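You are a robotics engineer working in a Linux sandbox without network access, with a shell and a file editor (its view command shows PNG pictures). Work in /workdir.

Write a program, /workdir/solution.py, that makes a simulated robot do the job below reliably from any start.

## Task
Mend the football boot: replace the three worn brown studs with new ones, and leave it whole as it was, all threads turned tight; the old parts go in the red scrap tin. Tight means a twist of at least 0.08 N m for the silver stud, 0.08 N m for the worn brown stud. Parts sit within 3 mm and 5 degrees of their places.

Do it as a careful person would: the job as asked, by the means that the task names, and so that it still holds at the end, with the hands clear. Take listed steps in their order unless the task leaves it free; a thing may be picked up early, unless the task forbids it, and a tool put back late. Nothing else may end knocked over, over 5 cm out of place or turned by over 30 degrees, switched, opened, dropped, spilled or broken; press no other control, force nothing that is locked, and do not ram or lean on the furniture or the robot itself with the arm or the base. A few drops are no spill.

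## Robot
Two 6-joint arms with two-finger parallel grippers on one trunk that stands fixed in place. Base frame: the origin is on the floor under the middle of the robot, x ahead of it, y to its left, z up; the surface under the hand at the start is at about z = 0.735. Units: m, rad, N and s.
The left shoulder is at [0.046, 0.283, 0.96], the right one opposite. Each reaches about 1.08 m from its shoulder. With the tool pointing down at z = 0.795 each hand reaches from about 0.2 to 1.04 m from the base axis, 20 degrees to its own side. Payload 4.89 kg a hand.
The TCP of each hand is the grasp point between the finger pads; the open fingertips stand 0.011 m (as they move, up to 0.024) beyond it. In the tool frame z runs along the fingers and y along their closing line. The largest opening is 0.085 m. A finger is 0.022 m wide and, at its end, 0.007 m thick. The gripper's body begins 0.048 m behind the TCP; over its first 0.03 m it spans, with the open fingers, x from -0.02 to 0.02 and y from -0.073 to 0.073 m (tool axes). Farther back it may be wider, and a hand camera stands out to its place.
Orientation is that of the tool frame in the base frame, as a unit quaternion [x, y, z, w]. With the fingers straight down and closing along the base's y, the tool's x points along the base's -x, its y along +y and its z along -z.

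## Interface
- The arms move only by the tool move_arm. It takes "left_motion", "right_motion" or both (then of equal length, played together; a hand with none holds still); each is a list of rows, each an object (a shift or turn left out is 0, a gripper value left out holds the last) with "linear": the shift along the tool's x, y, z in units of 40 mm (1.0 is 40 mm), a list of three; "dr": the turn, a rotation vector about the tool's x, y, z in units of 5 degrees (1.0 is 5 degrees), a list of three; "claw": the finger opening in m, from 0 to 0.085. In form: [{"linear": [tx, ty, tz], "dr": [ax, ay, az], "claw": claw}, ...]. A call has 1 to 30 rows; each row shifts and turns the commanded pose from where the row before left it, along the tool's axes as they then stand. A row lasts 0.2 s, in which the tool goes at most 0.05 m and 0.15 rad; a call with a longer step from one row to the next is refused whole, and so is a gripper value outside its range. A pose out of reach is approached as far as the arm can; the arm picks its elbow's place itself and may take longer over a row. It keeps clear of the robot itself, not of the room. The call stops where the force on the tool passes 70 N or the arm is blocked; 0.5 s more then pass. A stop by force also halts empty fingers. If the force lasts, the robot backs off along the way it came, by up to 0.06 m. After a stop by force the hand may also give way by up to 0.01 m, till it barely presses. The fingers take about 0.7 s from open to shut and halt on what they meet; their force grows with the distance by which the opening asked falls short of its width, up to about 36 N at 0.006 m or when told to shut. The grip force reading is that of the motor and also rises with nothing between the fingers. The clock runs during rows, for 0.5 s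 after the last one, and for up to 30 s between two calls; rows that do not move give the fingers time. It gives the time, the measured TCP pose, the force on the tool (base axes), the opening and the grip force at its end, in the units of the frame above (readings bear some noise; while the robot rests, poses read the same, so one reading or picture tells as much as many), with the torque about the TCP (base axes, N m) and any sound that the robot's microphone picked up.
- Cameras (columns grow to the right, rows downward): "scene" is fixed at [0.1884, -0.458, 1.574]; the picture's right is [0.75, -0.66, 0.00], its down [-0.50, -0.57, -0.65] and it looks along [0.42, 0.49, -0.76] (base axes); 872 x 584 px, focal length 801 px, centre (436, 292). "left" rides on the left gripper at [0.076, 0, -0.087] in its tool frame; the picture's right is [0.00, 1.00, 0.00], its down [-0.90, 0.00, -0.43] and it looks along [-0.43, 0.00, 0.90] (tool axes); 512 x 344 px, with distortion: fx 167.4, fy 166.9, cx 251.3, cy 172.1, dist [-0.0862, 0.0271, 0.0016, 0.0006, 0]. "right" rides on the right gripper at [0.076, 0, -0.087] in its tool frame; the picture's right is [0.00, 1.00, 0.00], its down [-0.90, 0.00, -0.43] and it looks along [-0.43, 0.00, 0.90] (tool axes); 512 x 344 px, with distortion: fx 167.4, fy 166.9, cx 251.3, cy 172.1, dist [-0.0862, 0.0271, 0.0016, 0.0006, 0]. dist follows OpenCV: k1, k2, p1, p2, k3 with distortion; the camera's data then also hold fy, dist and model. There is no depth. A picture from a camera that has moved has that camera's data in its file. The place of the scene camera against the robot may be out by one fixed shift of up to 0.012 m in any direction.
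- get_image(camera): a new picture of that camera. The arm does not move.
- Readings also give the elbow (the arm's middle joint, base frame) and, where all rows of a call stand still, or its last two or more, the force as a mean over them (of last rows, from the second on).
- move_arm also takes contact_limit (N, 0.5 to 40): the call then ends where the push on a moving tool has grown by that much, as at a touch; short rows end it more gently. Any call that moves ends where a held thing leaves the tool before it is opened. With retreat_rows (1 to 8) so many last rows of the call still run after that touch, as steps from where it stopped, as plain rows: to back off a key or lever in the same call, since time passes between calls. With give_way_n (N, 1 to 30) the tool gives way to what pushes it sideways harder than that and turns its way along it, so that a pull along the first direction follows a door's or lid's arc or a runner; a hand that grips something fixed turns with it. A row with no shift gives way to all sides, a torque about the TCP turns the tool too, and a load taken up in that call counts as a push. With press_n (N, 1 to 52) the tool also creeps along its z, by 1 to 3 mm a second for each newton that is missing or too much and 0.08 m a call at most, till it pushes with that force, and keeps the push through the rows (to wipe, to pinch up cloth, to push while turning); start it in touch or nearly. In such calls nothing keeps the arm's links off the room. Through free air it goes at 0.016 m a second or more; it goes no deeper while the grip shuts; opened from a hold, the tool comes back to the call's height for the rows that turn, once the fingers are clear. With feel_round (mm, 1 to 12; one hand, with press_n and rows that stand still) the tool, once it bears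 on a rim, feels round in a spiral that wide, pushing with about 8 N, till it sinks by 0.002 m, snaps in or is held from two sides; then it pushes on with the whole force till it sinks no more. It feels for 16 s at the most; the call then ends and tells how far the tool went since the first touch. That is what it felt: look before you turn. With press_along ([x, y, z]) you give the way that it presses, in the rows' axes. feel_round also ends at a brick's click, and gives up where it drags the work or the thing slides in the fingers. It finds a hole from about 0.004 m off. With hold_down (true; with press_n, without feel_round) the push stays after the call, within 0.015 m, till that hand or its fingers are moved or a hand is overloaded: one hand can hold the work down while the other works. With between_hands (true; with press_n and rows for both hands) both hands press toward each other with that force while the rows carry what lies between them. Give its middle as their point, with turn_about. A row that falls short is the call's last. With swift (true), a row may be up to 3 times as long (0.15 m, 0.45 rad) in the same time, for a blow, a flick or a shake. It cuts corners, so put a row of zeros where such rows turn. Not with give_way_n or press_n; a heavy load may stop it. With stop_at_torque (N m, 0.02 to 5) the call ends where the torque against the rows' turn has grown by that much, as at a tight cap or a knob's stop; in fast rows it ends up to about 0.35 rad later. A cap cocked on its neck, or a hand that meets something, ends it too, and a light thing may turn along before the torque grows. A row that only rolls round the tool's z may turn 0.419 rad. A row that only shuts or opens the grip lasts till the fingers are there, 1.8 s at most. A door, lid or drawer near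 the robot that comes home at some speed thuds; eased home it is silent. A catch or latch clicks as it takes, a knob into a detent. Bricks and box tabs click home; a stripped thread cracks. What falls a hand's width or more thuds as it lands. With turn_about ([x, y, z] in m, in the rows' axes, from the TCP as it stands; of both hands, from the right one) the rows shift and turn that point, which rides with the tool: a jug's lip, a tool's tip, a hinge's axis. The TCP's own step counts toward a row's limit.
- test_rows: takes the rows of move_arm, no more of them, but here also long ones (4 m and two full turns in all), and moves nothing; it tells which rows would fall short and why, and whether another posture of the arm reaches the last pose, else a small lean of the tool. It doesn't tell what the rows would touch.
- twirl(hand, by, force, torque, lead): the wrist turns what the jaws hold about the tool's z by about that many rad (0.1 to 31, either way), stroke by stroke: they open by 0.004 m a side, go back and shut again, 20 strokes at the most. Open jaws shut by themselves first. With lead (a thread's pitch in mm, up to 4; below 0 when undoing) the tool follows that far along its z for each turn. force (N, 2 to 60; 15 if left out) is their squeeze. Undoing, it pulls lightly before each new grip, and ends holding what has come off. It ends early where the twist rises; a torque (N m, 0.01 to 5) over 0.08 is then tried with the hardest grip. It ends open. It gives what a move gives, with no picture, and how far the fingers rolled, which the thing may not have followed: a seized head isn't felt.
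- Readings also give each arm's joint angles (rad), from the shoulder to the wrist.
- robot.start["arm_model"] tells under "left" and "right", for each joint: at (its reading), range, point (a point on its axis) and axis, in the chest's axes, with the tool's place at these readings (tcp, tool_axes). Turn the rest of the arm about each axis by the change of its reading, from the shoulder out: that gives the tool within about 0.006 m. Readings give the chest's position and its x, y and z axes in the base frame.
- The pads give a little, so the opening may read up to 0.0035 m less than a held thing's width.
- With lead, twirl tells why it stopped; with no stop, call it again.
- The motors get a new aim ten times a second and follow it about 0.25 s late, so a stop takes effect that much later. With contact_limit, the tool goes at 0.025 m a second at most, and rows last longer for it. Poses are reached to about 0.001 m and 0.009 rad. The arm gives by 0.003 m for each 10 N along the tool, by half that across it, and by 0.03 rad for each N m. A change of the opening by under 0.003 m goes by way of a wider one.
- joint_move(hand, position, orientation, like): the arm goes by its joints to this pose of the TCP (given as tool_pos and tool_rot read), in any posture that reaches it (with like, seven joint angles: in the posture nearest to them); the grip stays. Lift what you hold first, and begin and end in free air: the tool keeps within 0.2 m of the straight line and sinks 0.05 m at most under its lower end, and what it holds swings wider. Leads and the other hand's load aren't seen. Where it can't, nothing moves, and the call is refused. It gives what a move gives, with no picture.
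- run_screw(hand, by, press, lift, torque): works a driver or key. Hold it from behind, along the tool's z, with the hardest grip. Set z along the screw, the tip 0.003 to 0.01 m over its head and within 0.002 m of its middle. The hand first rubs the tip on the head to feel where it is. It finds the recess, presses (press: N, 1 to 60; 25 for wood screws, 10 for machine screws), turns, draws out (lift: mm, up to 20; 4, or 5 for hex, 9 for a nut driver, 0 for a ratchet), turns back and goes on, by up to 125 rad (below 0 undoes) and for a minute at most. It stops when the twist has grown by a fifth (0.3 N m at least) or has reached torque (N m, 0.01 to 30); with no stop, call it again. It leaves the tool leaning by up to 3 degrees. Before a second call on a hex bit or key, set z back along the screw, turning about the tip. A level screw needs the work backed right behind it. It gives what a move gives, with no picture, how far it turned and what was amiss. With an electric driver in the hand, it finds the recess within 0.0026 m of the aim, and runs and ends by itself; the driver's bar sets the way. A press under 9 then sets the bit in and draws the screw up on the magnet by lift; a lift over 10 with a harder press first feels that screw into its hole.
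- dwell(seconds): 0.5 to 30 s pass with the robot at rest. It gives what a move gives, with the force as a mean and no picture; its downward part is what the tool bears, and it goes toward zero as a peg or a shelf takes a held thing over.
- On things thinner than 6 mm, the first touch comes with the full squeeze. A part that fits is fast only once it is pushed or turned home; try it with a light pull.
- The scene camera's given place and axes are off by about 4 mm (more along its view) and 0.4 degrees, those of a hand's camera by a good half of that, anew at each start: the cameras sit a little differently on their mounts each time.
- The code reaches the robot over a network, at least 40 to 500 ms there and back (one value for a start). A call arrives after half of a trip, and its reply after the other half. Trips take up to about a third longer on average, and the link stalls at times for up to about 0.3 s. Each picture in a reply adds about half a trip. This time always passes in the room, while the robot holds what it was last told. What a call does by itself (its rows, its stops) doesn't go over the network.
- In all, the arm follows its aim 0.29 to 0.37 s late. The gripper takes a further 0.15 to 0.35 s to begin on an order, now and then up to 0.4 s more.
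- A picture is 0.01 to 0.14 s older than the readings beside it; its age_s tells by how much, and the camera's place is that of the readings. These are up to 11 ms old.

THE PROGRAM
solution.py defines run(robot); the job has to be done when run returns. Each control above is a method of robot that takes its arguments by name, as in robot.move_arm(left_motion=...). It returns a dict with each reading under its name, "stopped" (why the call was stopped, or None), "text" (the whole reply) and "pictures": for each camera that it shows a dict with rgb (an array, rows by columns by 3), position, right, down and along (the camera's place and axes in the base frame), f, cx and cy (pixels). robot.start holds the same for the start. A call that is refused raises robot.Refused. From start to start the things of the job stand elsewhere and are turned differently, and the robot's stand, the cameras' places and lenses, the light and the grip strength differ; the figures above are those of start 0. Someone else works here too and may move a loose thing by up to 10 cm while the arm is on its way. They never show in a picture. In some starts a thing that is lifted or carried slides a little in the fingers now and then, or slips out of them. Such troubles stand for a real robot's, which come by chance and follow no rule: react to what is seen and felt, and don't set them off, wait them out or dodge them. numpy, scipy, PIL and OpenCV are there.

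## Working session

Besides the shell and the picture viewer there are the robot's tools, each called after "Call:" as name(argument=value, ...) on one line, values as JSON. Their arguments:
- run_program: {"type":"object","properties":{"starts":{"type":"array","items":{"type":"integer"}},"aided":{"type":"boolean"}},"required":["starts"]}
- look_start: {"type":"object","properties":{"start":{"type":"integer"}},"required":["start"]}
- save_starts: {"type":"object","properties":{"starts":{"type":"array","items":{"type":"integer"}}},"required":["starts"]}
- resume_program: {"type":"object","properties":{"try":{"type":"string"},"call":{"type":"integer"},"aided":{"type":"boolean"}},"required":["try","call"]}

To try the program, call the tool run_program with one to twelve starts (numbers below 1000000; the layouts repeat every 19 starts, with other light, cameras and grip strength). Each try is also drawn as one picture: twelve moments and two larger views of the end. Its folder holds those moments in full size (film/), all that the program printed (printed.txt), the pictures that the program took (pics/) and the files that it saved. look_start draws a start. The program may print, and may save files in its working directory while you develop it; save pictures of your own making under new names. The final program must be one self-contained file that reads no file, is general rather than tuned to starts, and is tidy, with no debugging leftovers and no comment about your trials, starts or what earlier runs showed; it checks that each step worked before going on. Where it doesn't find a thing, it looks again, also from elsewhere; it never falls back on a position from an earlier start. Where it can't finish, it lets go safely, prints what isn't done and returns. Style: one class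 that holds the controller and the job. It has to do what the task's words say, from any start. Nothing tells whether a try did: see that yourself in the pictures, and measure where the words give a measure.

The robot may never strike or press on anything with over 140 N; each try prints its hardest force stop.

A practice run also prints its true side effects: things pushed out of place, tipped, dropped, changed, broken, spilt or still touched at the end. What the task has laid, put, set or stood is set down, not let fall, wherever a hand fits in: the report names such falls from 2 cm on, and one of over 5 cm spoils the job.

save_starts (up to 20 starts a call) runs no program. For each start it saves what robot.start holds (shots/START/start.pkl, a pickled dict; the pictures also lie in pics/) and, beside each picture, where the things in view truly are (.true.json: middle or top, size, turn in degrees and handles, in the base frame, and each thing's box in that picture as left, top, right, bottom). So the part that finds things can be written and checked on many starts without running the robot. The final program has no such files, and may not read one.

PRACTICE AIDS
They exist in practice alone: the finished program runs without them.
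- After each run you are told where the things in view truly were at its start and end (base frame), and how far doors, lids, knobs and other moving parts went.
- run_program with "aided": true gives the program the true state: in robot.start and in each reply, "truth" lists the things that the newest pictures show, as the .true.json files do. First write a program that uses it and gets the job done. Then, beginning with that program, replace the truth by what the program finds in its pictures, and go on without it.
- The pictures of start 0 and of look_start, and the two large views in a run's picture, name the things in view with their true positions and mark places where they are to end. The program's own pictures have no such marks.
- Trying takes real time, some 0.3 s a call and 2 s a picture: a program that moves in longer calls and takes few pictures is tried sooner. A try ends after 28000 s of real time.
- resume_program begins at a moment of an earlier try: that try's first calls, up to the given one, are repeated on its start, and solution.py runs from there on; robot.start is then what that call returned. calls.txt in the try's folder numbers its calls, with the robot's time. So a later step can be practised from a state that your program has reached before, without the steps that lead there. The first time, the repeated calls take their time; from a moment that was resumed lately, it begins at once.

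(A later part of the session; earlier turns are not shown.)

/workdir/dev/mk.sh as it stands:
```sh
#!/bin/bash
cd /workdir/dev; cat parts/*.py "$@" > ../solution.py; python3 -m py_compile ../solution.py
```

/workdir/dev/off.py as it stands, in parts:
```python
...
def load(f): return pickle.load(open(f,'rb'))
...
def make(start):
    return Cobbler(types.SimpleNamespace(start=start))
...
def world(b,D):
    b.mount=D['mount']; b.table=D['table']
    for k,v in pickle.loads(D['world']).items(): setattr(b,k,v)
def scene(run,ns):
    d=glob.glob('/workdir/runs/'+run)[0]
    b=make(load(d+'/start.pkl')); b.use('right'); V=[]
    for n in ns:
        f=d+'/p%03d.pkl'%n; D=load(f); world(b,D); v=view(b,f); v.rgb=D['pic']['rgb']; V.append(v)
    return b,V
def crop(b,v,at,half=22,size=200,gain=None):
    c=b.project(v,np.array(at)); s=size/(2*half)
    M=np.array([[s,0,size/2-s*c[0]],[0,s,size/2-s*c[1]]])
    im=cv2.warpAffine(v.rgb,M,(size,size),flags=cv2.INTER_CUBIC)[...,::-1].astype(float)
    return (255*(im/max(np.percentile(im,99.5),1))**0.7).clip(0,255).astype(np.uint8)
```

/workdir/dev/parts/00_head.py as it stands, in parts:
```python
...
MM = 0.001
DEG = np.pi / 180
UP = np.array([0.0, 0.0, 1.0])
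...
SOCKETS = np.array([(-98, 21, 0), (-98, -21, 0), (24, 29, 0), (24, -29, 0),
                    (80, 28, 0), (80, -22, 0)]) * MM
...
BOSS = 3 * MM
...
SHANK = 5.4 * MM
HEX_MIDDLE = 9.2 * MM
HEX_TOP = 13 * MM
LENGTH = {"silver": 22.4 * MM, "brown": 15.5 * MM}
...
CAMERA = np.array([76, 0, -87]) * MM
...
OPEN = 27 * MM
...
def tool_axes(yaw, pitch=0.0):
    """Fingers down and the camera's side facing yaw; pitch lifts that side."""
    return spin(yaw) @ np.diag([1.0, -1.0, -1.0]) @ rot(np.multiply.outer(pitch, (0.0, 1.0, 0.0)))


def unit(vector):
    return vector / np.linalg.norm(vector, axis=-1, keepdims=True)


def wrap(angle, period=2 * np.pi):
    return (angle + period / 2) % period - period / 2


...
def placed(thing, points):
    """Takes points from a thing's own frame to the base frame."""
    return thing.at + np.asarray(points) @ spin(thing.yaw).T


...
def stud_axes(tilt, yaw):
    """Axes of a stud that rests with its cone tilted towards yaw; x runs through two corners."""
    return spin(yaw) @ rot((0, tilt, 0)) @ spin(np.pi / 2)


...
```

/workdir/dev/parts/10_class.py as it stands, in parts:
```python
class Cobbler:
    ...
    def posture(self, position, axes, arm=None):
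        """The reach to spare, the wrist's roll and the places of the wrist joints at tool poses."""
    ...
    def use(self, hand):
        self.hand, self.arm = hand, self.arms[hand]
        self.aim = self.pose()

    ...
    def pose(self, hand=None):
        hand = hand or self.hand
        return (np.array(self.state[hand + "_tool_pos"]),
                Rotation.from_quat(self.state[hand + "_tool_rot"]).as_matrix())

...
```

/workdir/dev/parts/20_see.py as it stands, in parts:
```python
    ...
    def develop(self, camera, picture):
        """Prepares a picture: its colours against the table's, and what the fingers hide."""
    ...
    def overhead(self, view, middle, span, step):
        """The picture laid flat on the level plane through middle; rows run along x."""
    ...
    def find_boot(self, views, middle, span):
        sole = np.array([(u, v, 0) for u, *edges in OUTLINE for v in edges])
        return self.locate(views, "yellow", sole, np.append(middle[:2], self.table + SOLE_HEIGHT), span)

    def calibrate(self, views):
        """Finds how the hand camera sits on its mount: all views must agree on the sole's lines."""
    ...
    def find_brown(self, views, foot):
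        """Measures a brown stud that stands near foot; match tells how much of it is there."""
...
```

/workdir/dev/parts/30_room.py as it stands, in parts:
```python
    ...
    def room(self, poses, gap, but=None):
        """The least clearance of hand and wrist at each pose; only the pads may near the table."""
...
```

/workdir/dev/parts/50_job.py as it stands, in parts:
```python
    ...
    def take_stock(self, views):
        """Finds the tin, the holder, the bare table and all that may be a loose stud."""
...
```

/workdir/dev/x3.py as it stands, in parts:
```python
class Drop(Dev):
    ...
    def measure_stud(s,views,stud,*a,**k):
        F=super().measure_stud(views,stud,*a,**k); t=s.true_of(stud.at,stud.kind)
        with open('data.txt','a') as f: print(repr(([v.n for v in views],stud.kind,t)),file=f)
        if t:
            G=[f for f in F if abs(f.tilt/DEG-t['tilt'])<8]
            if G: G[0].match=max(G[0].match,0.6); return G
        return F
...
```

```bash
cd /workdir/dev; ./mk.sh; wc ../solution.py; cat t11.py; cat lay.py; python3 lay.py
```

```text
 1093  6665 55618 ../solution.py
from off import *
b,V=scene('017_start72',range(1,6)); world(b,load('../runs/017_start72/p006.pkl')); b.take_stock(V); b.loose=[]
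solids, middle = b.solids(), b.boot.at + UP * (HEX_TOP - SOLE_HEIGHT)
ims=[]
for v in V:
    sheet=b.overhead(v,middle,0.45,1.5*MM); free=b.unhidden(sheet,solids)
    free &= ~ndimage.maximum_filter(b.colour(sheet, "red") > 0.3, 7)
    red,blue=b.off_tint(sheet,free); e=ramp(np.minimum(red, 2 * blue), 0.02, 0.12)
    c=np.rint((np.array([0.775,0.123])-sheet.points[0,0,:2])/sheet.step).astype(int); w=np.s_[c[0]-50:c[0]+50,c[1]-50:c[1]+50]
    ims.append(np.vstack([np.dstack([e*255,e*255,np.where(free,e*255,120)])[w],np.dstack([128+blue*600,128+0*red,128+red*600])[w]]).clip(0,255))
cv2.imwrite('m.png',cv2.resize(np.hstack(ims).astype(np.uint8),None,fx=2,fy=2))
for v in V:
    sheet=b.overhead(v,middle,0.45,1.5*MM); free=b.unhidden(sheet,solids)
    free &= ~ndimage.maximum_filter(b.colour(sheet, "red") > 0.3, 7)
    seen = [ndimage.uniform_filter(free.astype(float), size) for size in (9, 27)]
    trust = seen[0] ** 2 * unit(sheet.eye - sheet.points)[..., 2] ** 4
    red,blue=b.off_tint(sheet,free); e=ramp(np.minimum(red, 2 * blue), 0.02, 0.12)
    inner, outer = (ndimage.uniform_filter(e, size) / (part + 0.05) for size, part in zip((9, 27), seen))
    c=tuple(c); print('%.2f %.2f %.2f'%(trust[c],inner[c],outer[c]), red[c],blue[c])
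print(b.floor_plan.clutter[(0,*b.plan_cells(np.array([0.775,0.123,0])))], b.table_tint)
print([(s.kind,s.at,s.score) for s in b.spot_studs(V)])
import json,glob,numpy as np
for s in range(19):
    T={}
    for c in ('scene','left','right'):
        j=json.load(open(f'shots/{s}/pics/000_{c}.true.json'))
        L=j if isinstance(j,list) else j.get('things',j)
        for t in L:
            T[(t['name'],tuple(t.get('centre',t.get('top',[0]))))]=t
    br=np.array([k[1] for k in T if k[0]=='worn brown stud'])
    c=np.array([br[:,0].min()+0.022,br[:,1].min()+0.08])
    print(s,'boot',c.round(3),end=' | ')
    for k,t in T.items():
        if k[0]=='silver stud' and k[1][2]<0.8: print('S(%d,%d t%d)'%(*((np.array(k[1][:2])-c)*1000).round(),t['tilt']),end=' ')
    for k,t in T.items():
        if 'tin' in k[0] or 'holder' in k[0]: print(k[0][-6:]+'(%d,%d y%d)'%(*((np.array(k[1][:2])-c)*1000).round(),t['yaw']),end=' ')
    print()
    if s==0: print(sorted(set(k[0] for k in T)))Traceback (most recent call last):
  File "/workdir/dev/lay.py", line 5, in <module>
    j=json.load(open(f'shots/{s}/pics/000_{c}.true.json'))
                ~~~~^^^^^^^^^^^^^^^^^^^^^^^^^^^^^^^^^^^^^
FileNotFoundError: [Errno 2] No such file or directory: 'shots/0/pics/000_scene.true.json'
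```

Call:
run_program(starts=[100])

```text
start 100: the program ran to its end; ended at 1074 s after 543 calls; force stops 0; side effects: none; picture: runs/019_start100/film.png
truly, at the start (base frame, m): silver stud middle [0.49, 0.085, 0.743], turned -115.0 degrees; silver stud middle [0.699, -0.002, 0.853], turned -90.0 degrees; silver stud middle [0.649, -0.124, 0.853], turned -90.0 degrees; silver stud middle [0.778, -0.074, 0.746], turned 32.0 degrees; silver stud middle [0.699, 0.15, 0.743], turned -164.0 degrees; silver stud middle [0.706, -0.18, 0.853], turned -90.0 degrees; worn brown stud middle [0.657, -0.002, 0.849], turned -90.0 degrees; worn brown stud middle [0.707, -0.124, 0.849], turned -90.0 degrees; worn brown stud middle [0.656, -0.18, 0.849], turned -90.0 degrees; scrap tin top [0.59, -0.252, 0.739], turned -106.0 degrees; red scrap tin middle [0.59, -0.252, 0.749], turned -106.0 degrees; stud holder middle [0.611, 0.117, 0.745], turned -98.0 degrees; red lace middle [0.67, 0.262, 0.745]; red lace tip middle [0.665, 0.272, 0.738], turned -91.0 degrees
truly, at the end (base frame, m): silver stud middle [0.437, 0.002, 0.743], turned -74.0 degrees; silver stud middle [0.699, -0.002, 0.853], turned -90.0 degrees; silver stud middle [0.649, -0.124, 0.853], turned -90.0 degrees; silver stud middle [0.657, -0.002, 0.853], turned 55.0 degrees; silver stud middle [0.548, -0.032, 0.743], turned 99.0 degrees; silver stud middle [0.706, -0.18, 0.853], turned -90.0 degrees; worn brown stud middle [0.584, -0.25, 0.746], turned 42.0 degrees; worn brown stud middle [0.598, -0.269, 0.747], turned 75.0 degrees; worn brown stud middle [0.656, -0.18, 0.849], turned -90.0 degrees; scrap tin top [0.587, -0.249, 0.739], turned -107.0 degrees; red scrap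 tin middle [0.587, -0.249, 0.749], turned -107.0 degrees; leaflet middle [0.943, -0.198, 0.868], turned -97.0 degrees; stud holder middle [0.611, 0.117, 0.745], turned -98.0 degrees; red lace middle [0.67, 0.262, 0.745]
the fingers did not close on a stud's hexagon
there is no room to take a silver stud
there is no room to take a silver stud
there is no room to take a silver stud
there is no room to take a silver stud
there is no room to take a silver stud
there is no room to take a silver stud
there is no room to take a silver stud
```

```bash
cd /workdir; python3 dev/lay.py
```

```text
0 boot [ 0.578 -0.05 ] | S(-59,104 t0) S(21,156 t0) S(91,-113 t0) ap tin(0,-213 y-90) holder(0,192 y-90) ap tin(0,-213 y-90) 
['lacing chart', 'leaflet', 'red lace', 'red lace tip', 'red scrap tin', 'scrap tin', 'silver stud', 'stud holder', 'worn brown stud']
1 boot [ 0.628 -0.1  ] | S(-139,116 t0) S(28,146 t0) S(-78,239 t0) ap tin(-102,-36 y-37) holder(0,192 y-90) ap tin(-102,-36 y-37) 
2 boot [ 0.578 -0.05 ] | S(-90,85 t0) S(110,30 t0) S(114,-41 t0) ap tin(-10,-170 y-14) holder(0,192 y-90) ap tin(-10,-170 y-14) 
3 boot [ 0.778 -0.15 ] | S(-113,88 t0) S(-100,-64 t0) S(-134,14 t0) ap tin(0,-213 y-90) ap tin(0,-213 y-90) holder(0,192 y-90) 
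4 boot [ 0.678 -0.05 ] | S(-84,211 t0) S(111,-67 t0) S(94,180 t0) ap tin(7,-157 y111) holder(0,192 y-90) ap tin(7,-157 y111) 
5 boot [ 0.678 -0.1  ] | S(-188,185 t108) S(100,26 t0) S(21,250 t90) ap tin(-88,-152 y-106) holder(-67,217 y-98) ap tin(-88,-152 y-106) 
6 boot [ 0.678 -0.1  ] | S(-143,53 t0) S(-77,43 t0) S(-48,234 t0) ap tin(28,-166 y122) ap tin(28,-166 y122) holder(0,192 y-90) 
7 boot [ 0.628 -0.1  ] | S(-21,251 t0) S(-132,45 t0) S(-91,63 t0) ap tin(-114,-59 y-146) holder(0,192 y-90) ap tin(-114,-59 y-146) 
8 boot [ 0.578 -0.05 ] | S(86,67 t0) S(-21,264 t0) S(-79,15 t0) ap tin(0,-213 y-90) holder(0,192 y-90) ap tin(0,-213 y-90) 
9 boot [ 0.578 -0.05 ] | S(-100,-35 t0) S(-75,228 t0) S(82,91 t0) ap tin(0,-213 y-90) holder(0,192 y-90) ap tin(0,-213 y-90) 
10 boot [ 0.578 -0.05 ] | S(92,159 t0) S(112,209 t0) S(-62,148 t0) ap tin(0,-213 y-90) holder(0,192 y-90) ap tin(0,-213 y-90) 
11 boot [ 0.578 -0.05 ] | S(108,0 t0) S(-94,176 t0) S(-120,-3 t0) ap tin(0,-213 y-90) holder(0,192 y-90) ap tin(0,-213 y-90) 
12 boot [ 0.828 -0.05 ] | S(-107,-35 t0) S(80,-16 t0) S(-70,214 t0) ap tin(17,-159 y71) holder(-70,174 y-53) 
13 boot [ 0.728 -0.05 ] | S(-88,269 t0) S(-58,144 t90) S(111,-90 t0) ap tin(-109,-74 y134) holder(0,192 y-90) ap tin(-109,-74 y134) 
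14 boot [ 0.728 -0.05 ] | S(-86,-67 t0) S(66,145 t0) S(-117,-12 t0) ap tin(-2,-166 y52) holder(0,192 y-90) ap tin(-2,-166 y52) 
15 boot [ 0.678 -0.15 ] | S(-93,-31 t0) S(97,273 t0) S(79,134 t0) ap tin(2,-141 y-142) holder(0,192 y-90) ap tin(2,-141 y-142) 
16 boot [ 0.578 -0.25 ] | S(36,247 t0) S(95,245 t0) S(19,153 t0) ap tin(-96,-72 y-156) holder(0,192 y-90) ap tin(-96,-72 y-156) 
17 boot [ 0.778 -0.05 ] | S(-36,149 t0) S(105,22 t0) S(-124,85 t0) ap tin(-3,-157 y125) holder(0,192 y-90) 
18 boot [ 0.628 -0.1  ] | S(102,56 t0) S(121,-32 t0) S(-10,246 t0) ap tin(23,-154 y95) ap tin(23,-154 y95) holder(0,192 y-90) 
```

```bash
cd /workdir/dev; cat > t12.py <<'E'
from off import *
for run,n,at,yaw in (('018_start81',24,(0.5016,-0.1004),330),('018_start89',20,(0.4228,0),285),('018_start85',24,(0.414,-0.0234),352),('018_start86',20,(0.4266,0),315),('018_start81',12,(0.4274,0),330)):
    b,V=scene(run,range(1,6)); world(b,load('../runs/%s/p006.pkl'%run)); b.take_stock(V)
    world(b,load('../runs/%s/p%03d.pkl'%(run,n))); b.aim=b.pose()
    st=b.loose[0]; out=[]
    for y in np.arange(0,360,15):
        A=tool_axes(y*DEG,-25*DEG); p=np.array([*at,0.743])-A@np.array([-2*MM,0,21.1*MM]); P=b.posture(p,A)
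        out.append('%d:%.1f/%d'%(y,P.roll,1000*b.room([(p,A)],OPEN,st)[0]))
    print(run,yaw,b.arm.limit,' '.join(out))
E
python3 t12.py
```

```text
018_start81 330 2.99433 0:-2.9/-17 15:-3.1/-10 30:3.0/3 45:2.8/25 60:2.6/36 75:2.4/36 90:2.2/36 105:1.9/36 120:1.6/36 135:1.3/36 150:1.0/36 165:0.7/19 180:0.4/0 195:0.1/-14 210:-0.2/-21 225:-0.5/-9 240:-0.8/6 255:-1.1/36 270:-1.4/36 285:-1.7/36 300:-2.0/36 315:-2.2/28 330:-2.4/-4 345:-2.7/-17
018_start89 285 2.99433 0:-2.7/36 15:-2.9/36 30:-3.1/36 45:3.0/36 60:2.8/36 75:2.6/36 90:2.4/36 105:2.1/36 120:1.9/26 135:1.6/2 150:1.3/-38 165:1.0/-48 180:0.7/-64 195:0.4/-69 210:0.1/-69 225:-0.2/-52 240:-0.5/-57 255:-0.8/-55 270:-1.1/-32 285:-1.4/-10 300:-1.7/27 315:-2.0/36 330:-2.2/36 345:-2.5/36
018_start85 352 2.99433 0:-2.7/-24 15:-2.9/-20 30:-3.1/-7 45:3.0/23 60:2.8/35 75:2.6/35 90:2.4/35 105:2.1/35 120:1.9/35 135:1.6/35 150:1.3/35 165:1.0/35 180:0.7/35 195:0.4/35 210:0.1/24 225:-0.2/20 240:-0.5/25 255:-0.8/35 270:-1.2/35 285:-1.5/35 300:-1.7/31 315:-2.0/4 330:-2.3/-18 345:-2.5/-24
018_start86 315 2.99433 0:-2.7/-27 15:-2.9/-27 30:-3.1/-14 45:3.0/22 60:2.8/25 75:2.6/33 90:2.4/36 105:2.1/36 120:1.9/36 135:1.6/36 150:1.3/36 165:1.0/36 180:0.7/36 195:0.4/36 210:0.1/36 225:-0.2/36 240:-0.5/36 255:-0.8/36 270:-1.1/36 285:-1.4/27 300:-1.7/21 315:-2.0/-10 330:-2.2/-25 345:-2.5/-27
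018_start81 330 2.99433 0:-2.7/36 15:-2.9/36 30:-3.1/36 45:3.0/36 60:2.8/36 75:2.6/36 90:2.4/36 105:2.1/36 120:1.9/36 135:1.6/36 150:1.3/13 165:1.0/4 180:0.7/-9 195:0.4/-7 210:0.1/-9 225:-0.2/-8 240:-0.5/-11 255:-0.8/-1 270:-1.1/25 285:-1.4/36 300:-1.7/36 315:-2.0/36 330:-2.2/36 345:-2.5/36
```

View /workdir/runs/019_start100/film.png

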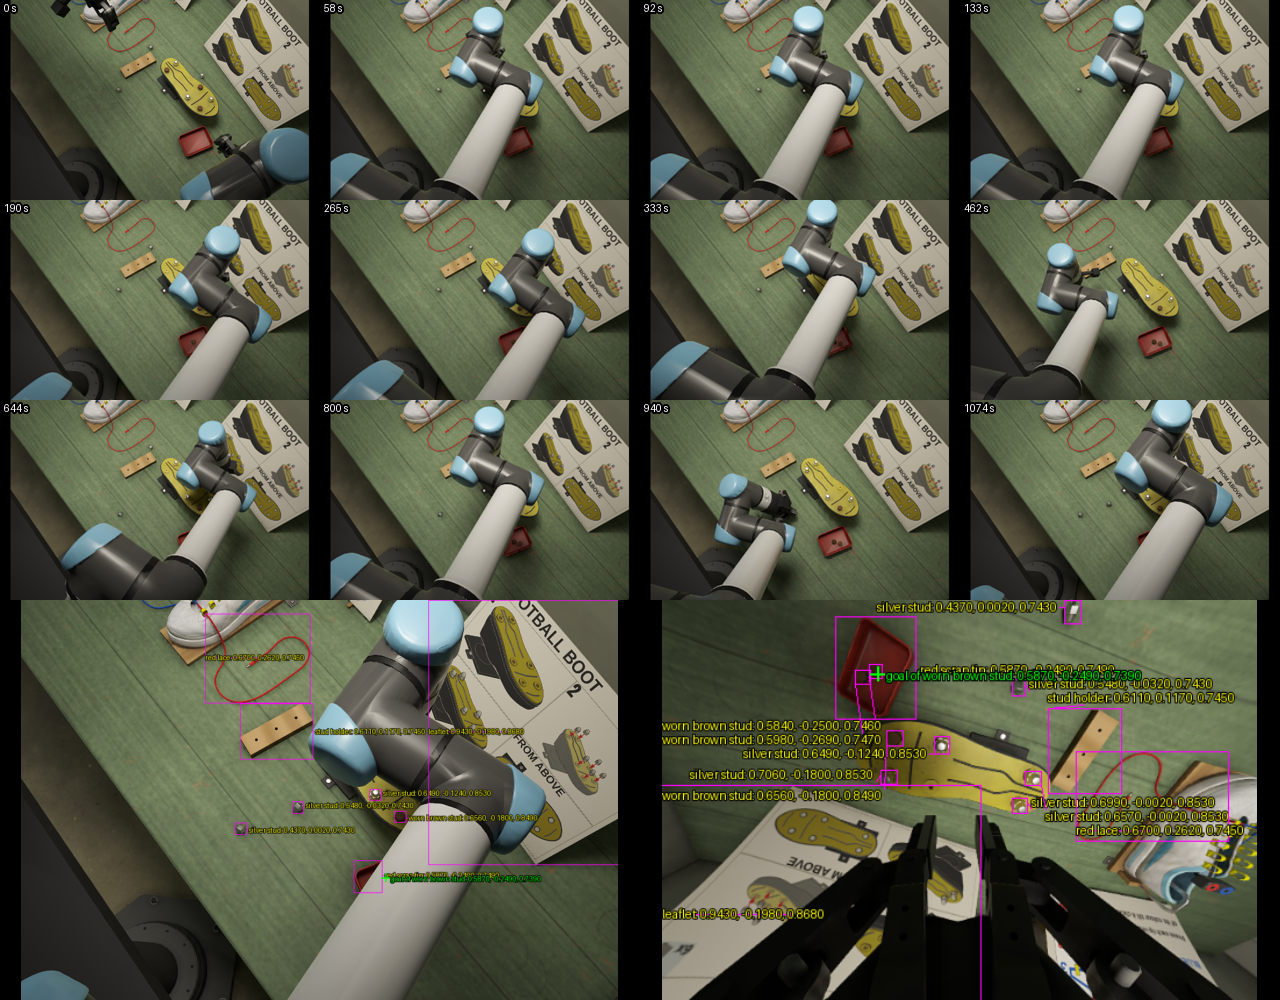

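```bash
cd /workdir/runs/019_start100; ls . | head; ls pics | head -30; head -c 1500 calls.txt; cat pics/$(ls pics | grep json | sed -n 5p)
```

```text
calls.txt
film
film.png
pics
printed.txt
solution.py
000_left.json
000_left.png
000_right.json
000_right.png
000_scene.json
000_scene.png
004_right.json
004_right.png
011_right.json
011_right.png
013_right.json
013_right.png
016_right.json
016_right.png
018_right.json
018_right.png
098_right.json
098_right.png
100_right.json
100_right.png
181_right.json
181_right.png
183_right.json
183_right.png
269_right.json
269_right.png
273_right.json
273_right.png
278_right.json
278_right.png
1 3.7 s move_arm
2 6.0 s move_arm
3 6.1 s get_image
4 8.3 s move_arm
5 12.6 s move_arm
6 13.8 s move_arm
7 18.5 s move_arm
8 18.6 s get_image
9 21.8 s move_arm
10 21.9 s get_image
11 24.9 s move_arm
12 25.0 s get_image
13 28.2 s move_arm
14 28.3 s get_image
15 51.6 s move_arm
16 52.5 s move_arm
17 54.1 s move_arm
18 55.0 s move_arm
19 56.6 s move_arm
20 57.5 s move_arm
21 58.4 s move_arm
22 59.8 s move_arm
23 63.1 s move_arm
24 64.5 s move_arm
25 67.8 s move_arm
26 68.8 s move_arm
27 69.7 s move_arm
28 70.6 s move_arm
29 72.0 s move_arm
30 75.3 s move_arm
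31 76.7 s move_arm
32 80.0 s move_arm
33 80.9 s move_arm
34 81.9 s move_arm
35 83.2 s move_arm
36 86.6 s move_arm
37 87.9 s move_arm
38 91.3 s move_arm
39 92.2 s move_arm
40 93.1 s move_arm
41 94.1 s move_arm
42 95.6 s move_arm
43 99.0 s move_arm
44 101.2 s move_arm
45 104.5 s move_arm
46 105.5 s move_arm
47 106.4 s move_arm
48 107.8 s move_arm
49 112.0 s move_arm
50 114.6 s move_arm
51 118.0 s move_arm
52 118.9 s move_arm
53 119.8 s move_arm
54 121.4 s move_arm
55 124.7 s move_arm
56 126.1 s move_arm
57 127.2 s dwell
58 128.1 s move_arm
59 129.9 s move_arm
60 133.2 s move_arm
61 134.2 s move_arm
62 135.8 s move_arm
63 139.2 s move_arm
64 140.6 s move_arm
65 141.7 s dwell
66 142.6 s move_arm
67 144.8 s move_arm
68 148.1 s move_arm
69 149.1 s move_arm
70 150.0 s move_arm
71 151.4 s move_arm
72 154.7 s move_arm
73 156.1 s move_arm
74 157.1 s dwell
75 158.1 s move_arm
76 160.3 s move_arm
77 160.4 s get_image
78 162.4 s move_arm{"position": [0.7043, 0.0406, 1.0163], "right": [0.9247, -0.3808, -0.0002], "down": [-0.3438, -0.8354, 0.4288], "along": [-0.1634, -0.3965, -0.9034], "f": 167.4, "cx": 251.3, "cy": 172.1, "fy": 166.9, "dist": [-0.0862, 0.0271, 0.0016, 0.0006, 0], "model": "radial", "age_s": 0.094}
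```

```bash
cd /workdir/runs/019_start100; python3 -c "
import cv2,numpy as np
I=[cv2.imread('pics/%03d_right.png'%n) for n in (4,11,13,16,18)]
I.append(I[0]*0)
cv2.imwrite('/workdir/dev/m.png',np.vstack([np.hstack(I[:3]),np.hstack(I[3:])]))"; ls /workdir/shots | head -30 | tr '\n' ' '
```

```text
0 1 10 11 12 13 14 15 16 17 18 2 3 4 5 6 7 8 9 
```

View /workdir/dev/m.png

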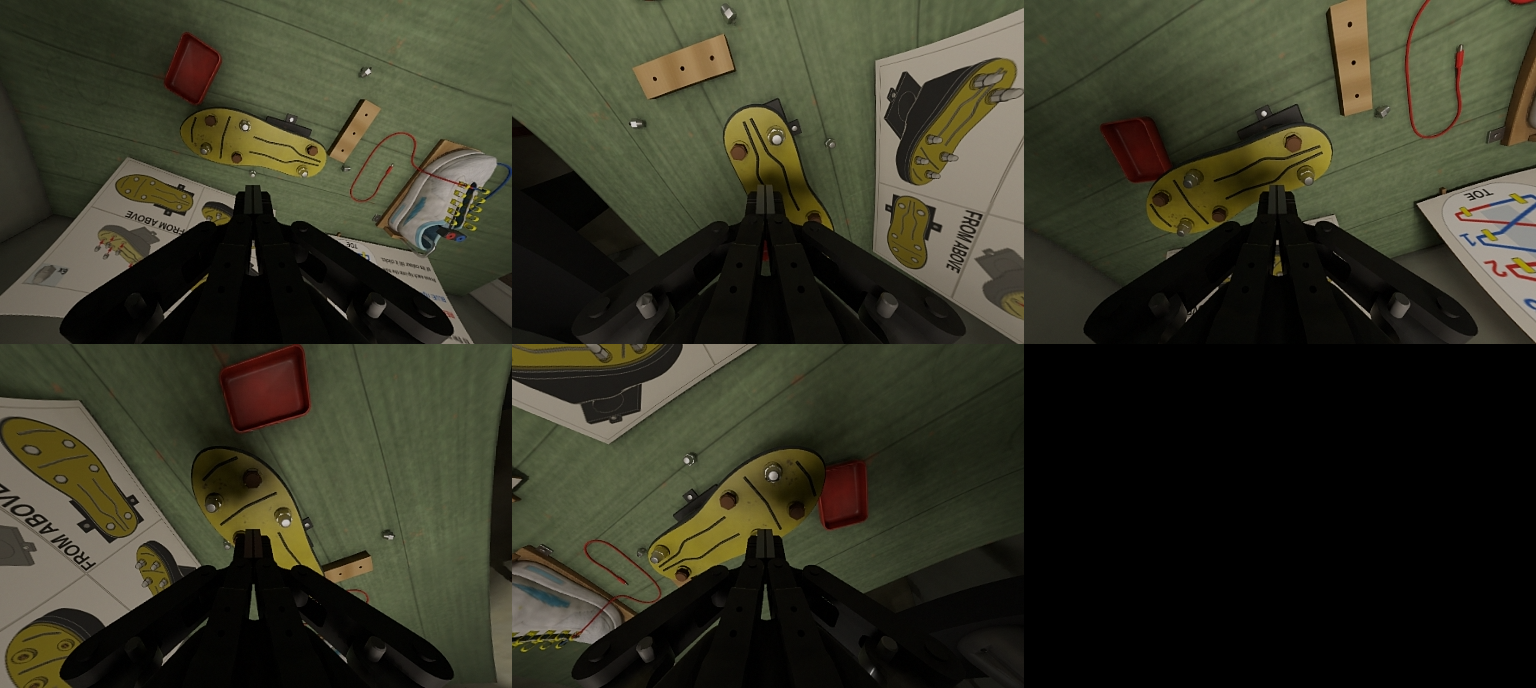

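```bash
cd /workdir/dev; cat >> off.py <<'E'

import json
def plain_view(b,f,gap=0.0):
    """View from a plain run's pics/NNN_right.png"""
    j=json.load(open(f[:-4]+'.json')); j['rgb']=cv2.imread(f)[...,::-1].copy()
    C=np.column_stack([j[k] for k in('right','down','along')])
    T=np.column_stack([[0,1,0],unit(np.array([-0.903,0,-0.429])),unit(np.array([-0.429,0,0.903]))])
    A=Rotation.from_matrix(C@T.T); p=np.array(j['position'])-A.as_matrix()@CAMERA
    b.state.update({'right_tool_pos':p,'right_tool_rot':A.as_quat(),'right_finger_gap':gap})
    v=b.develop('right',j); v.rgb=j['rgb']; return v
def survey_sets():
    for d in sorted(glob.glob('/workdir/runs/01[4678]_start*')):
        try:
            b,V=scene(d.split('/')[-1],range(1,6)); world(b,load(d+'/p006.pkl'))
        except Exception as e: continue
        yield d.split('/')[-1],b,V
def start100():
    b=make(load('/workdir/runs/018_start81/start.pkl')); b.use('right')
    V=[plain_view(b,'/workdir/runs/019_start100/pics/%03d_right.png'%n) for n in (4,11,13,16,18)]
    b.boot=b.find_boot(V[:1],np.array([0.68,-0.1]),0.3); b.calibrate(V); b.boot=b.find_boot(V,b.boot.at,0.2)
    return '019_start100',b,V
E
cat > t13.py <<'E'
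from off import *
import itertools
rows=[]
for name,b,V in itertools.chain([start100()],survey_sets()):
    feet=placed(b.boot,SOCKETS+UP*(BOSS-SHANK))
    m=[b.find_brown(V,f).match for f in feet]
    print(name,np.array(m),'light %.2f'%np.median(V[0].layers[:150,150:350,2]))
    if name in('019_start100',):
        cv2.imwrite('m.png',np.vstack([np.hstack([crop(b,v,f+UP*0.012,20,160) for f in feet]) for v in V]))
        for v in V:
            s=b.overhead(v,feet[5]+UP*HEX_TOP,3*MM,MM); s2=b.overhead(v,feet[4]+UP*HEX_TOP,3*MM,MM)
            print([np.array([x.red.mean(),x.blue.mean(),x.light.mean()]) for x in (s,s2)])
E
python3 t13.py
```

```text
019_start100 [0.   0.58 0.39 0.   0.   0.23] light 4.41
[array([ 0.45, -0.17,  3.6 ], dtype=float32), array([0.15, 0.01, 4.33], dtype=float32)]
[array([0.11, 0.02, 2.89], dtype=float32), array([0.17, 0.19, 2.68], dtype=float32)]
[array([ 0.46, -0.18,  3.62], dtype=float32), array([ 0.18, -0.14,  4.17], dtype=float32)]
[array([ 0.48, -0.2 ,  3.04], dtype=float32), array([ 0.16, -0.1 ,  3.89], dtype=float32)]
[array([ 0.48, -0.18,  3.18], dtype=float32), array([0.14, 0.18, 4.66], dtype=float32)]
014_start38 [0.   0.75 0.63 0.   0.   0.77] light 4.55
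014_start39 [0.   0.58 0.62 0.   0.   0.74] light 4.44
014_start41 [ 0.    0.58  0.56  0.   -0.58  0.78] light 4.73
014_start43 [ 0.    0.55  0.52  0.   -0.6   0.7 ] light 4.64
014_start50 [0.   0.56 0.52 0.   0.   0.81] light 4.79
014_start51 [0.   0.67 0.6  0.   0.   0.62] light 4.44
014_start54 [0.   0.64 0.6  0.   0.   0.72] light 4.60
014_start55 [ 0.    0.57  0.57 -0.63  0.    0.81] light 5.02
016_start39 [0.   0.58 0.6  0.   0.   0.7 ] light 4.45
016_start8 [0.   0.76 0.65 0.   0.   0.81] light 4.66
017_start57 [0.   0.76 0.61 0.   0.   0.71] light 4.46
017_start60 [0.   0.56 0.55 0.   0.   0.76] light 4.51
017_start61 [0.   0.69 0.57 0.   0.   0.64] light 4.35
017_start62 [0.   0.59 0.53 0.   0.   0.7 ] light 4.60
017_start63 [ 0.    0.58  0.51  0.   -0.59  0.72] light 4.66
017_start64 [ 0.    0.59  0.62 -0.59  0.    0.82] light 4.39
017_start69 [ 0.    0.63  0.56  0.   -0.58  0.81] light 4.44
017_start70 [0.   0.67 0.61 0.   0.   0.76] light 4.50
017_start72 [0.   0.56 0.47 0.   0.   0.85] light 4.78
017_start73 [ 0.    0.75  0.63 -0.58  0.    0.8 ] light 4.68
017_start74 [0.   0.62 0.55 0.   0.   0.75] light 4.59
018_start78 [0.   0.77 0.65 0.   0.   0.81] light 4.67
018_start81 [0.   0.58 0.51 0.   0.   0.71] light 4.54
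018_start84 [0.   0.66 0.61 0.   0.   0.72] light 4.56
018_start85 [0.   0.66 0.65 0.   0.   0.79] light 4.77
018_start86 [0.   0.79 0.64 0.   0.   0.77] light 4.51
018_start89 [0.   0.57 0.6  0.   0.   0.81] light 4.54
```

View /workdir/dev/m.png

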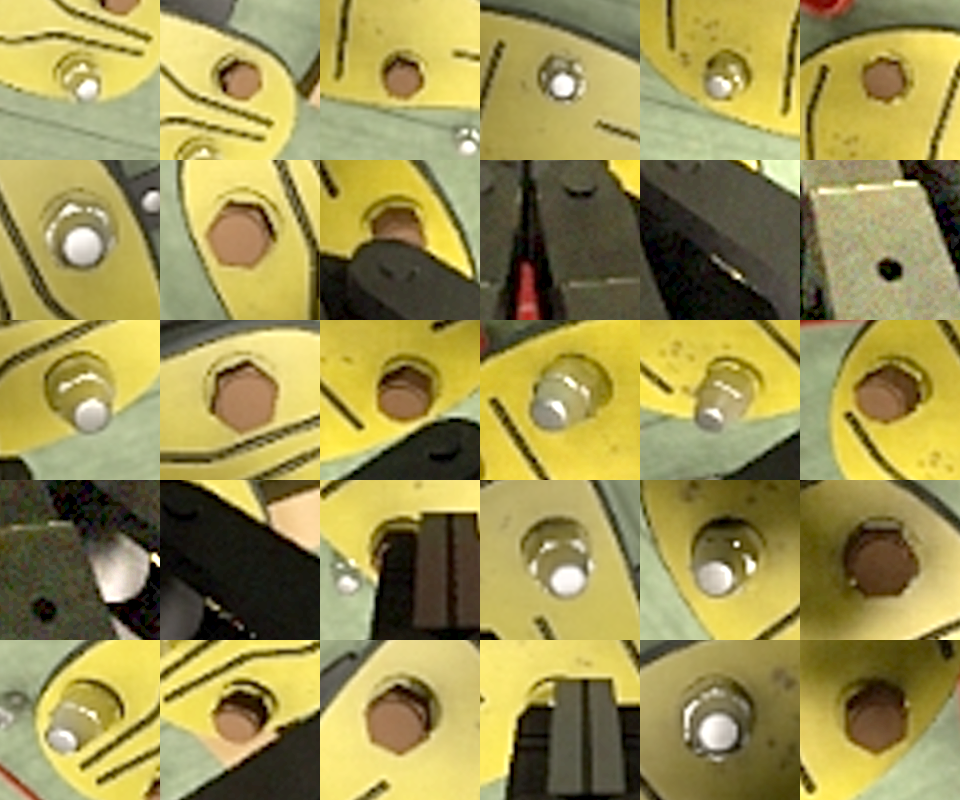

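```bash
cd /workdir/dev; cat > t14.py <<'E'
from off import *
import ast
S=[]
for d in sorted(glob.glob('/workdir/runs/018_start*')):
    for l in open(d+'/data.txt'):
        ns,kind,t=ast.literal_eval(l)
        if not t or not ns: continue
        b,V=scene(d.split('/')[-1],ns)
        st=min(b.loose,key=lambda s:np.linalg.norm(s.at-t['centre']))
        t0=time.time(); F=b.measure_stud(V,st); dt=time.time()-t0
        best={}
        for f in F: best.setdefault(round(f.tilt/DEG),f)
        f=F[0]; ax=stud_axes(f.tilt,f.yaw)[:,2]; c=f.at+ax*(LENGTH[kind]/2-HEX_MIDDLE)
        print(d[-2:],ns[0],kind[0],'true',t['tilt'],'got',round(f.tilt/DEG),'OK ' if abs(f.tilt/DEG-t['tilt'])<8 else 'BAD','m%.2f'%f.match,'dy%d'%(wrap((f.yaw/DEG+90-t['yaw'])*DEG,60*DEG if np.sin(f.tilt)<.1 else 2*np.pi)/DEG),((c-t['centre'])*1000).round(1),' '.join('%d:%.2f'%(k,x.gain/f.gain) for k,x in list(best.items())[1:3]))
print(dt)
E
python3 t14.py
```

```text
78 6 s true 0 got 0 OK  m0.83 dy3 [-0.2  0.7  0.3] 108:0.69 44:0.68
78 10 s true 108 got 108 OK  m0.72 dy171 [0.1 0.6 0.2] 90:0.85 44:0.82
78 14 s true 90 got 90 OK  m0.65 dy-178 [0.  0.8 0.1] 108:0.97 44:0.88
78 17 s true 0 got 0 OK  m0.77 dy-3 [-0.5  0.7  0.3] 44:0.72 180:0.69
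78 21 s true 90 got 90 OK  m0.73 dy-177 [0.  1.4 0.1] 108:0.97 44:0.81
78 25 s true 90 got 90 OK  m0.81 dy-178 [-0.1  1.6  0.1] 108:0.95 44:0.84
78 29 s true 0 got 0 OK  m0.83 dy-6 [0.  0.6 0.3] 44:0.48 108:0.44
78 33 s true 90 got 90 OK  m0.75 dy179 [-0.2  0.7  0.1] 44:0.95 108:0.94
78 37 s true 0 got 0 OK  m0.81 dy0 [0.  1.2 0.3] 108:0.44 44:0.44
78 41 s true 108 got 108 OK  m0.77 dy-156 [-0.3  1.8  0.2] 90:0.89 44:0.83
78 46 b true 90 got 90 OK  m0.83 dy0 [-0.4  1.4  0.1] 44:0.97 180:0.97
78 50 b true 90 got 90 OK  m0.93 dy-180 [0.8 1.  0.1] 44:0.96 0:0.93
78 53 s true 90 got 90 OK  m0.73 dy-180 [-0.2  1.4  0.1] 108:0.97 44:0.85
81 6 s true 108 got 108 OK  m0.62 dy175 [-1.6 -0.   0.1] 44:0.92 90:0.88
81 10 s true 90 got 90 OK  m0.70 dy-180 [-1.9  0.2 -0. ] 108:0.98 44:0.89
81 14 s true 0 got 0 OK  m0.79 dy-1 [-0.6  0.   0.2] 108:0.40 44:0.33
81 18 s true 108 got 108 OK  m0.71 dy26 [-1.7 -0.1  0.1] 90:0.89 44:0.87
81 22 s true 90 got 90 OK  m0.70 dy0 [-0.7 -0.4 -0. ] 108:0.97 44:0.88
81 26 s true 90 got 90 OK  m0.63 dy0 [-0.7 -0.4 -0. ] 108:0.94 44:0.92
81 30 s true 90 got 90 OK  m0.72 dy0 [-1.3  0.2 -0. ] 108:0.97 44:0.86
81 34 s true 90 got 90 OK  m0.64 dy0 [-1.3 -0.4 -0. ] 108:0.95 44:0.90
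81 38 s true 90 got 90 OK  m0.69 dy0 [-0.7 -0.4 -0. ] 108:0.98 44:0.88
81 43 b true 180 got 180 OK  m0.86 dy5 [-0.6 -0.6 -0.2] 90:0.99 44:0.99
81 47 b true 90 got 90 OK  m0.80 dy0 [-0.4 -1.  -0. ] 44:0.98 180:0.97
81 51 b true 180 got 180 OK  m0.87 dy3 [-0.6 -1.2 -0.2] 90:1.00 44:0.98
84 6 s true 0 got 0 OK  m0.85 dy-4 [-1.8  0.3  0.3] 90:0.73 44:0.63
84 10 s true 90 got 90 OK  m0.79 dy179 [-1.1  0.8  0.1] 108:0.96 44:0.88
84 14 s true 0 got 0 OK  m0.78 dy1 [-1.8  0.   0.3] 108:0.34 180:0.30
84 18 s true 90 got 90 OK  m0.78 dy2 [-0.8 -0.6  0.1] 108:0.97 44:0.89
84 22 s true 0 got 0 OK  m0.71 dy-9 [-1.2  0.   0.3] 108:0.46 180:0.46
84 25 s true 0 got 0 OK  m0.82 dy-6 [-0.9  0.8  0.3] 108:0.65 180:0.60
84 29 s true 40 got 44 OK  m0.69 dy166 [ 1.1 -0.8 -0.1] 90:0.98 108:0.92
84 32 s true 0 got 0 OK  m0.74 dy-8 [-1.   0.3  0.3] 180:0.82 44:0.77
84 36 s true 108 got 108 OK  m0.64 dy25 [-1.2  1.1  0.2] 44:0.92 90:0.92
84 40 s true 90 got 90 OK  m0.79 dy-1 [-1.7  0.2  0.1] 108:0.96 44:0.90
84 45 b true 90 got 90 OK  m0.87 dy-3 [-1.  -1.   0.1] 44:0.95 180:0.93
84 49 b true 180 got 180 OK  m0.88 dy0 [-0.6  0.  -0.1] 90:0.99 44:0.98
84 53 b true 101 got 44 BAD m0.94 dy13 [-2.7  0.5 -1.6] 0:0.99 90:0.99
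85 6 s true 0 got 0 OK  m0.84 dy-1 [-0.6  0.4  0.4] 108:0.58 90:0.56
85 10 s true 108 got 108 OK  m0.58 dy179 [-0.4  0.5  0.3] 44:0.92 90:0.84
85 14 s true 90 got 90 OK  m0.65 dy-180 [-0.7  1.1  0.2] 108:0.99 44:0.94
85 18 s true 0 got 0 OK  m0.82 dy-7 [-0.6  1.2  0.4] 44:0.38 180:0.37
85 22 s true 90 got 90 OK  m0.75 dy-179 [-1.   0.3  0.2] 108:0.95 44:0.85
85 26 s true 90 got 90 OK  m0.67 dy-180 [-0.5  0.1  0.2] 108:0.94 44:0.89
85 30 s true 90 got 90 OK  m0.64 dy-178 [-1.1  0.1  0.2] 108:0.97 44:0.92
85 34 s true 90 got 90 OK  m0.68 dy-178 [-1.1  0.1  0.2] 108:0.95 44:0.88
85 38 s true 90 got 90 OK  m0.66 dy-180 [-0.5  0.1  0.2] 108:0.96 44:0.89
85 43 b true 90 got 90 OK  m0.89 dy-178 [0.4 0.2 0.2] 44:0.94 180:0.91
85 47 b true 180 got 180 OK  m0.91 dy3 [-1.2  0.6 -0. ] 90:1.00 44:0.98
85 51 b true 40 got 44 OK  m0.93 dy-133 [-1.   0.5  0.5] 90:0.99 180:0.97
86 6 s true 0 got 0 OK  m0.37 dy-3 [-0.6  0.4  0.2] 44:0.87 108:0.75
86 10 s true 108 got 108 OK  m0.66 dy153 [-0.7  0.6  0.1] 90:0.87 44:0.87
86 14 s true 108 got 108 OK  m0.57 dy150 [-1.4 -0.4  0.1] 44:0.85 90:0.85
86 18 s true 90 got 90 OK  m0.66 dy-180 [-1.   0.4 -0. ] 108:0.98 44:0.91
86 22 s true 90 got 90 OK  m0.63 dy-180 [-1.  -0.8 -0. ] 108:0.96 44:0.93
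86 26 s true 90 got 90 OK  m0.68 dy-180 [-1.6  1.  -0. ] 108:0.98 44:0.90
86 30 s true 90 got 90 OK  m0.65 dy-180 [-1.   0.4 -0. ] 108:0.96 44:0.91
86 34 s true 90 got 90 OK  m0.66 dy-180 [-1.  -0.2 -0. ] 108:0.99 44:0.90
86 38 s true 90 got 90 OK  m0.62 dy-180 [-1.  -0.2 -0. ] 108:0.97 44:0.92
86 43 b true 180 got 180 OK  m0.90 dy-1 [-0.6 -0.6 -0.2] 90:0.99 44:0.98
86 47 b true 180 got 180 OK  m0.91 dy-6 [-1.2  0.  -0.2] 90:0.99 44:0.98
86 51 b true 90 got 90 OK  m0.87 dy179 [-1.  -0.2 -0. ] 44:0.95 180:0.93
89 6 s true 90 got 90 OK  m0.78 dy9 [-0.7  0.5 -0. ] 108:0.95 44:0.91
89 10 s true 0 got 0 OK  m0.77 dy2 [-0.6  0.6  0.2] 108:0.35 44:0.31
89 14 s true 180 got 180 OK  m0.83 dy9 [-0.6  0.6  0.2] 44:0.81 90:0.77
89 18 s true 90 got 90 OK  m0.74 dy-178 [-0.7  0.5 -0. ] 108:0.95 44:0.85
89 22 s true 90 got 90 OK  m0.72 dy-180 [-0.7  0.5 -0. ] 108:0.96 44:0.87
89 26 s true 90 got 90 OK  m0.76 dy-180 [-0.1  0.5 -0. ] 108:0.95 44:0.84
89 30 s true 90 got 90 OK  m0.73 dy-180 [-0.7  1.1 -0. ] 108:0.96 44:0.85
89 34 s true 90 got 90 OK  m0.74 dy-180 [-0.1  1.1 -0. ] 108:0.97 44:0.87
89 38 s true 90 got 90 OK  m0.76 dy-180 [-0.7  0.5 -0. ] 108:0.94 44:0.88
89 43 b true 180 got 180 OK  m0.87 dy4 [-0.6  0.  -0.2] 44:0.99 90:0.99
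89 47 b true 180 got 180 OK  m0.91 dy-2 [ 0.   0.  -0.2] 90:1.00 44:0.98
89 51 b true 40 got 44 OK  m0.87 dy57 [-0.8  0.   0.3] 90:0.98 0:0.96
1.1191527843475342
```

```bash
cd /workdir/dev; cat > t15.py <<'E'
from off import *
for name,b,V in survey_sets():
    b.take_stock(V); st=load('/workdir/runs/'+name+'/start.pkl')
    T=[np.array(t['centre']) for n in range(1,6) for t in load('/workdir/runs/%s/p%03d.pkl'%(name,n))['r'].get('truth',[]) if t['name']=='silver stud' and t['centre'][2]<0.8]
    print(name[4:],' '.join('%s%s%.2f%s'%(s.kind[0],'*' if ok else '',s.score,'' if ok else str(((s.at-b.boot.at)[:2]*100).round().astype(int).tolist()).replace(' ','')) for s in b.loose for ok in [any(np.linalg.norm((t-s.at)[:2])<0.02 for t in T)]))
b,V=scene('018_start86',[6,7,8]); cv2.imwrite('m.png',np.hstack([crop(b,v,(0.516,0.098,0.746),60,400) for v in V]))
E
python3 t15.py
```

```text
start38 s*0.43 s*0.35 s*0.30 s0.21[13,-22] s0.15[24,30] s0.13[14,42]
start39 s*0.43 s*0.39 s*0.37 s0.22[18,15] s0.16[24,30] s0.12[14,42]
start41 s*0.43 s*0.39 s*0.37 s0.13[14,42]
start43 s*0.47 s*0.38 s*0.37 b0.17[-6,-21] s0.16[24,30]
start50 s*0.48 s*0.46 s*0.46 s0.16[24,30] s0.15[15,-26]
start51 s*0.49 s*0.41 s*0.28 s0.23[19,12] s0.15[24,30]
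start54 s*0.45 s*0.42 s*0.32 s0.22[10,16] s0.14[14,42]
start55 s*0.35 s*0.30 s*0.30 s0.13[13,15] s0.13[24,30] s0.12[14,42]
start39 s*0.42 s*0.38 s*0.37 s0.22[18,15] s0.16[24,30] s0.12[14,42]
start8 s*0.44 s*0.36 s*0.34 s0.19[20,6] s0.16[24,30] s0.14[14,42]
start57 s*0.44 s*0.41 s*0.32 s0.22[13,-21] s0.14[24,30] s0.13[14,42]
start60 s*0.47 s*0.43 s*0.42 s0.12[14,42]
start61 s*0.43 s*0.42 s*0.38 s0.15[14,42] s0.14[24,29] s0.14[13,-22]
start62 s*0.44 s*0.40 s*0.35 s0.17[24,30] b0.16[-6,-21] s0.14[19,12] s0.12[14,42] b0.12[-37,25]
start63 s*0.46 s*0.43 s*0.40 s0.14[14,42]
start64 s*0.51 s*0.48 s*0.47 s0.23[5,12] s0.22[7,17] s0.21[7,22] s0.20[7,6] s0.16[7,8]
start69 s*0.46 s*0.44 s*0.39 s0.13[24,30] s0.12[18,14]
start70 s*0.47 s*0.41 s*0.34 s0.15[14,42] s0.14[19,12] s0.13[24,29]
start72 s*0.47 s*0.38 s*0.24
start73 s*0.37 s*0.37 s*0.28 s0.18[10,16] s0.16[14,43]
start74 s*0.43 s*0.37 s*0.37 s0.17[13,15] s0.13[24,30]
start78 s*0.34 s*0.32 s*0.28 s0.12[17,15]
start81 s*0.41 s*0.38 s*0.33 b0.18[-6,-22] s0.16[24,30]
start84 s*0.42 s*0.37 s*0.35 s0.18[20,6] s0.14[24,30] s0.14[14,42] s0.12[-37,5]
start85 s*0.43 s*0.39 s*0.37 s0.15[24,30] s0.14[14,42]
start86 s*0.51 s*0.43 s*0.41 s0.20[14,-23] s0.17[14,42] s0.16[24,30] s0.14[20,17]
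start89 s*0.54 s*0.45 s*0.36 s0.17[24,30]
```

View /workdir/dev/m.png

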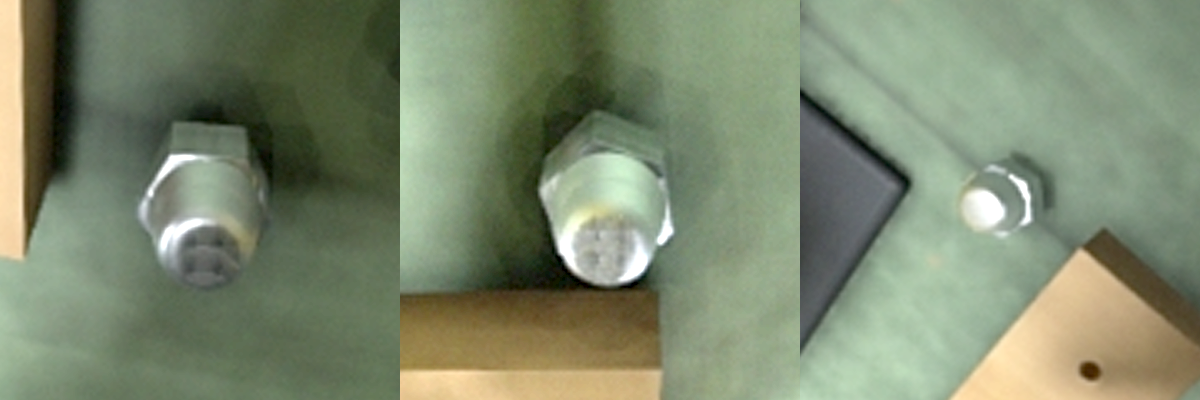

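```bash
cd /workdir/runs; grep -l "did not close" 018*/printed.txt; for d in 018_start*; do grep -E "grip<pick" $d/log.txt | awk '{for(i=1;i<=NF;i++) if($i=="gap") printf "%s ", $(i+1)}'; echo $d; done; cat 018_start84/printed.txt 018_start78/printed.txt | cut -c1-100
```

```text
018_start78/printed.txt
018_start84/printed.txt
0.0161 0.0182 0.0 0.016 0.0184 0.0181 0.0158 0.0185 0.0157 0.0183 0.0184 0.0186 018_start78
0.0185 0.0181 0.0159 0.0184 0.0186 0.0183 0.0187 0.0185 0.0186 0.0159 0.0181 0.016 018_start81
0.016 0.0185 0.0158 0.0184 0.0 0.016 0.0162 0.0187 0.0184 0.0189 0.0158 018_start84
0.0159 0.0182 0.0184 0.0161 0.0184 0.0186 0.0184 0.0184 0.0184 0.0186 0.0159 0.0163 018_start85
0.0161 0.0185 0.0183 0.0184 0.0185 0.0185 0.0185 0.0183 0.0184 0.0157 0.016 0.0186 018_start86
0.0192 0.0161 0.016 0.0186 0.0184 0.0185 0.0184 0.0184 0.0182 0.0161 0.0159 0.0178 018_start89
drop silver 0.06 [([-14.0, -9.0], 0.743, 90)]
  put 0 -> 0
drop silver 0.16 [([-36.0, -75.0], 0.743, 90)]
  put 0 -> 0
  the fingers did not close on a stud's hexagon
drop silver 0.16 [([44.0, -55.0], 0.745, 40), ([-9.0, -318.0], 0.743, 108)]
  there is no room to take a silver stud
drop silver 0.16 [([22.0, -26.0], 0.743, 108), ([1.0, -137.0], 0.743, 108)]
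  put 90 -> 90
  put 0 -> 0
drop brown 0.17 [([-13.0, 13.0], 0.743, 90)]
drop brown 0.17 [([-15.0, -75.0], 0.743, 180)]
drop brown 0.17 [([84.0, -54.0], 0.744, 101)]
  there is no room to take a brown stud
drop silver 0.06 [([-9.0, 19.0], 0.743, 108)]
  put 90 -> 90
  the fingers did not close on a stud's hexagon
drop silver 0.06 [([70.0, -75.0], 0.743, 90), ([14.0, -4.0], 0.743, 90)]
  put 90 -> 90
  put 0 -> 0
drop silver 0.16 [([4.0, -20.0], 0.743, 90), ([3.0, -66.0], 0.743, 90)]
  put 0 -> 0
drop silver 0.06 [([-19.0, 6.0], 0.743, 108), ([-35.0, -125.0], 0.743, 90)]
  put 90 -> 90
drop brown 0.17 [([40.0, -30.0], 0.743, 90)]
drop brown 0.17 [([-206.0, -67.0], 0.743, 90)]
  there is no room to take a brown stud
  put 0 -> 0
```

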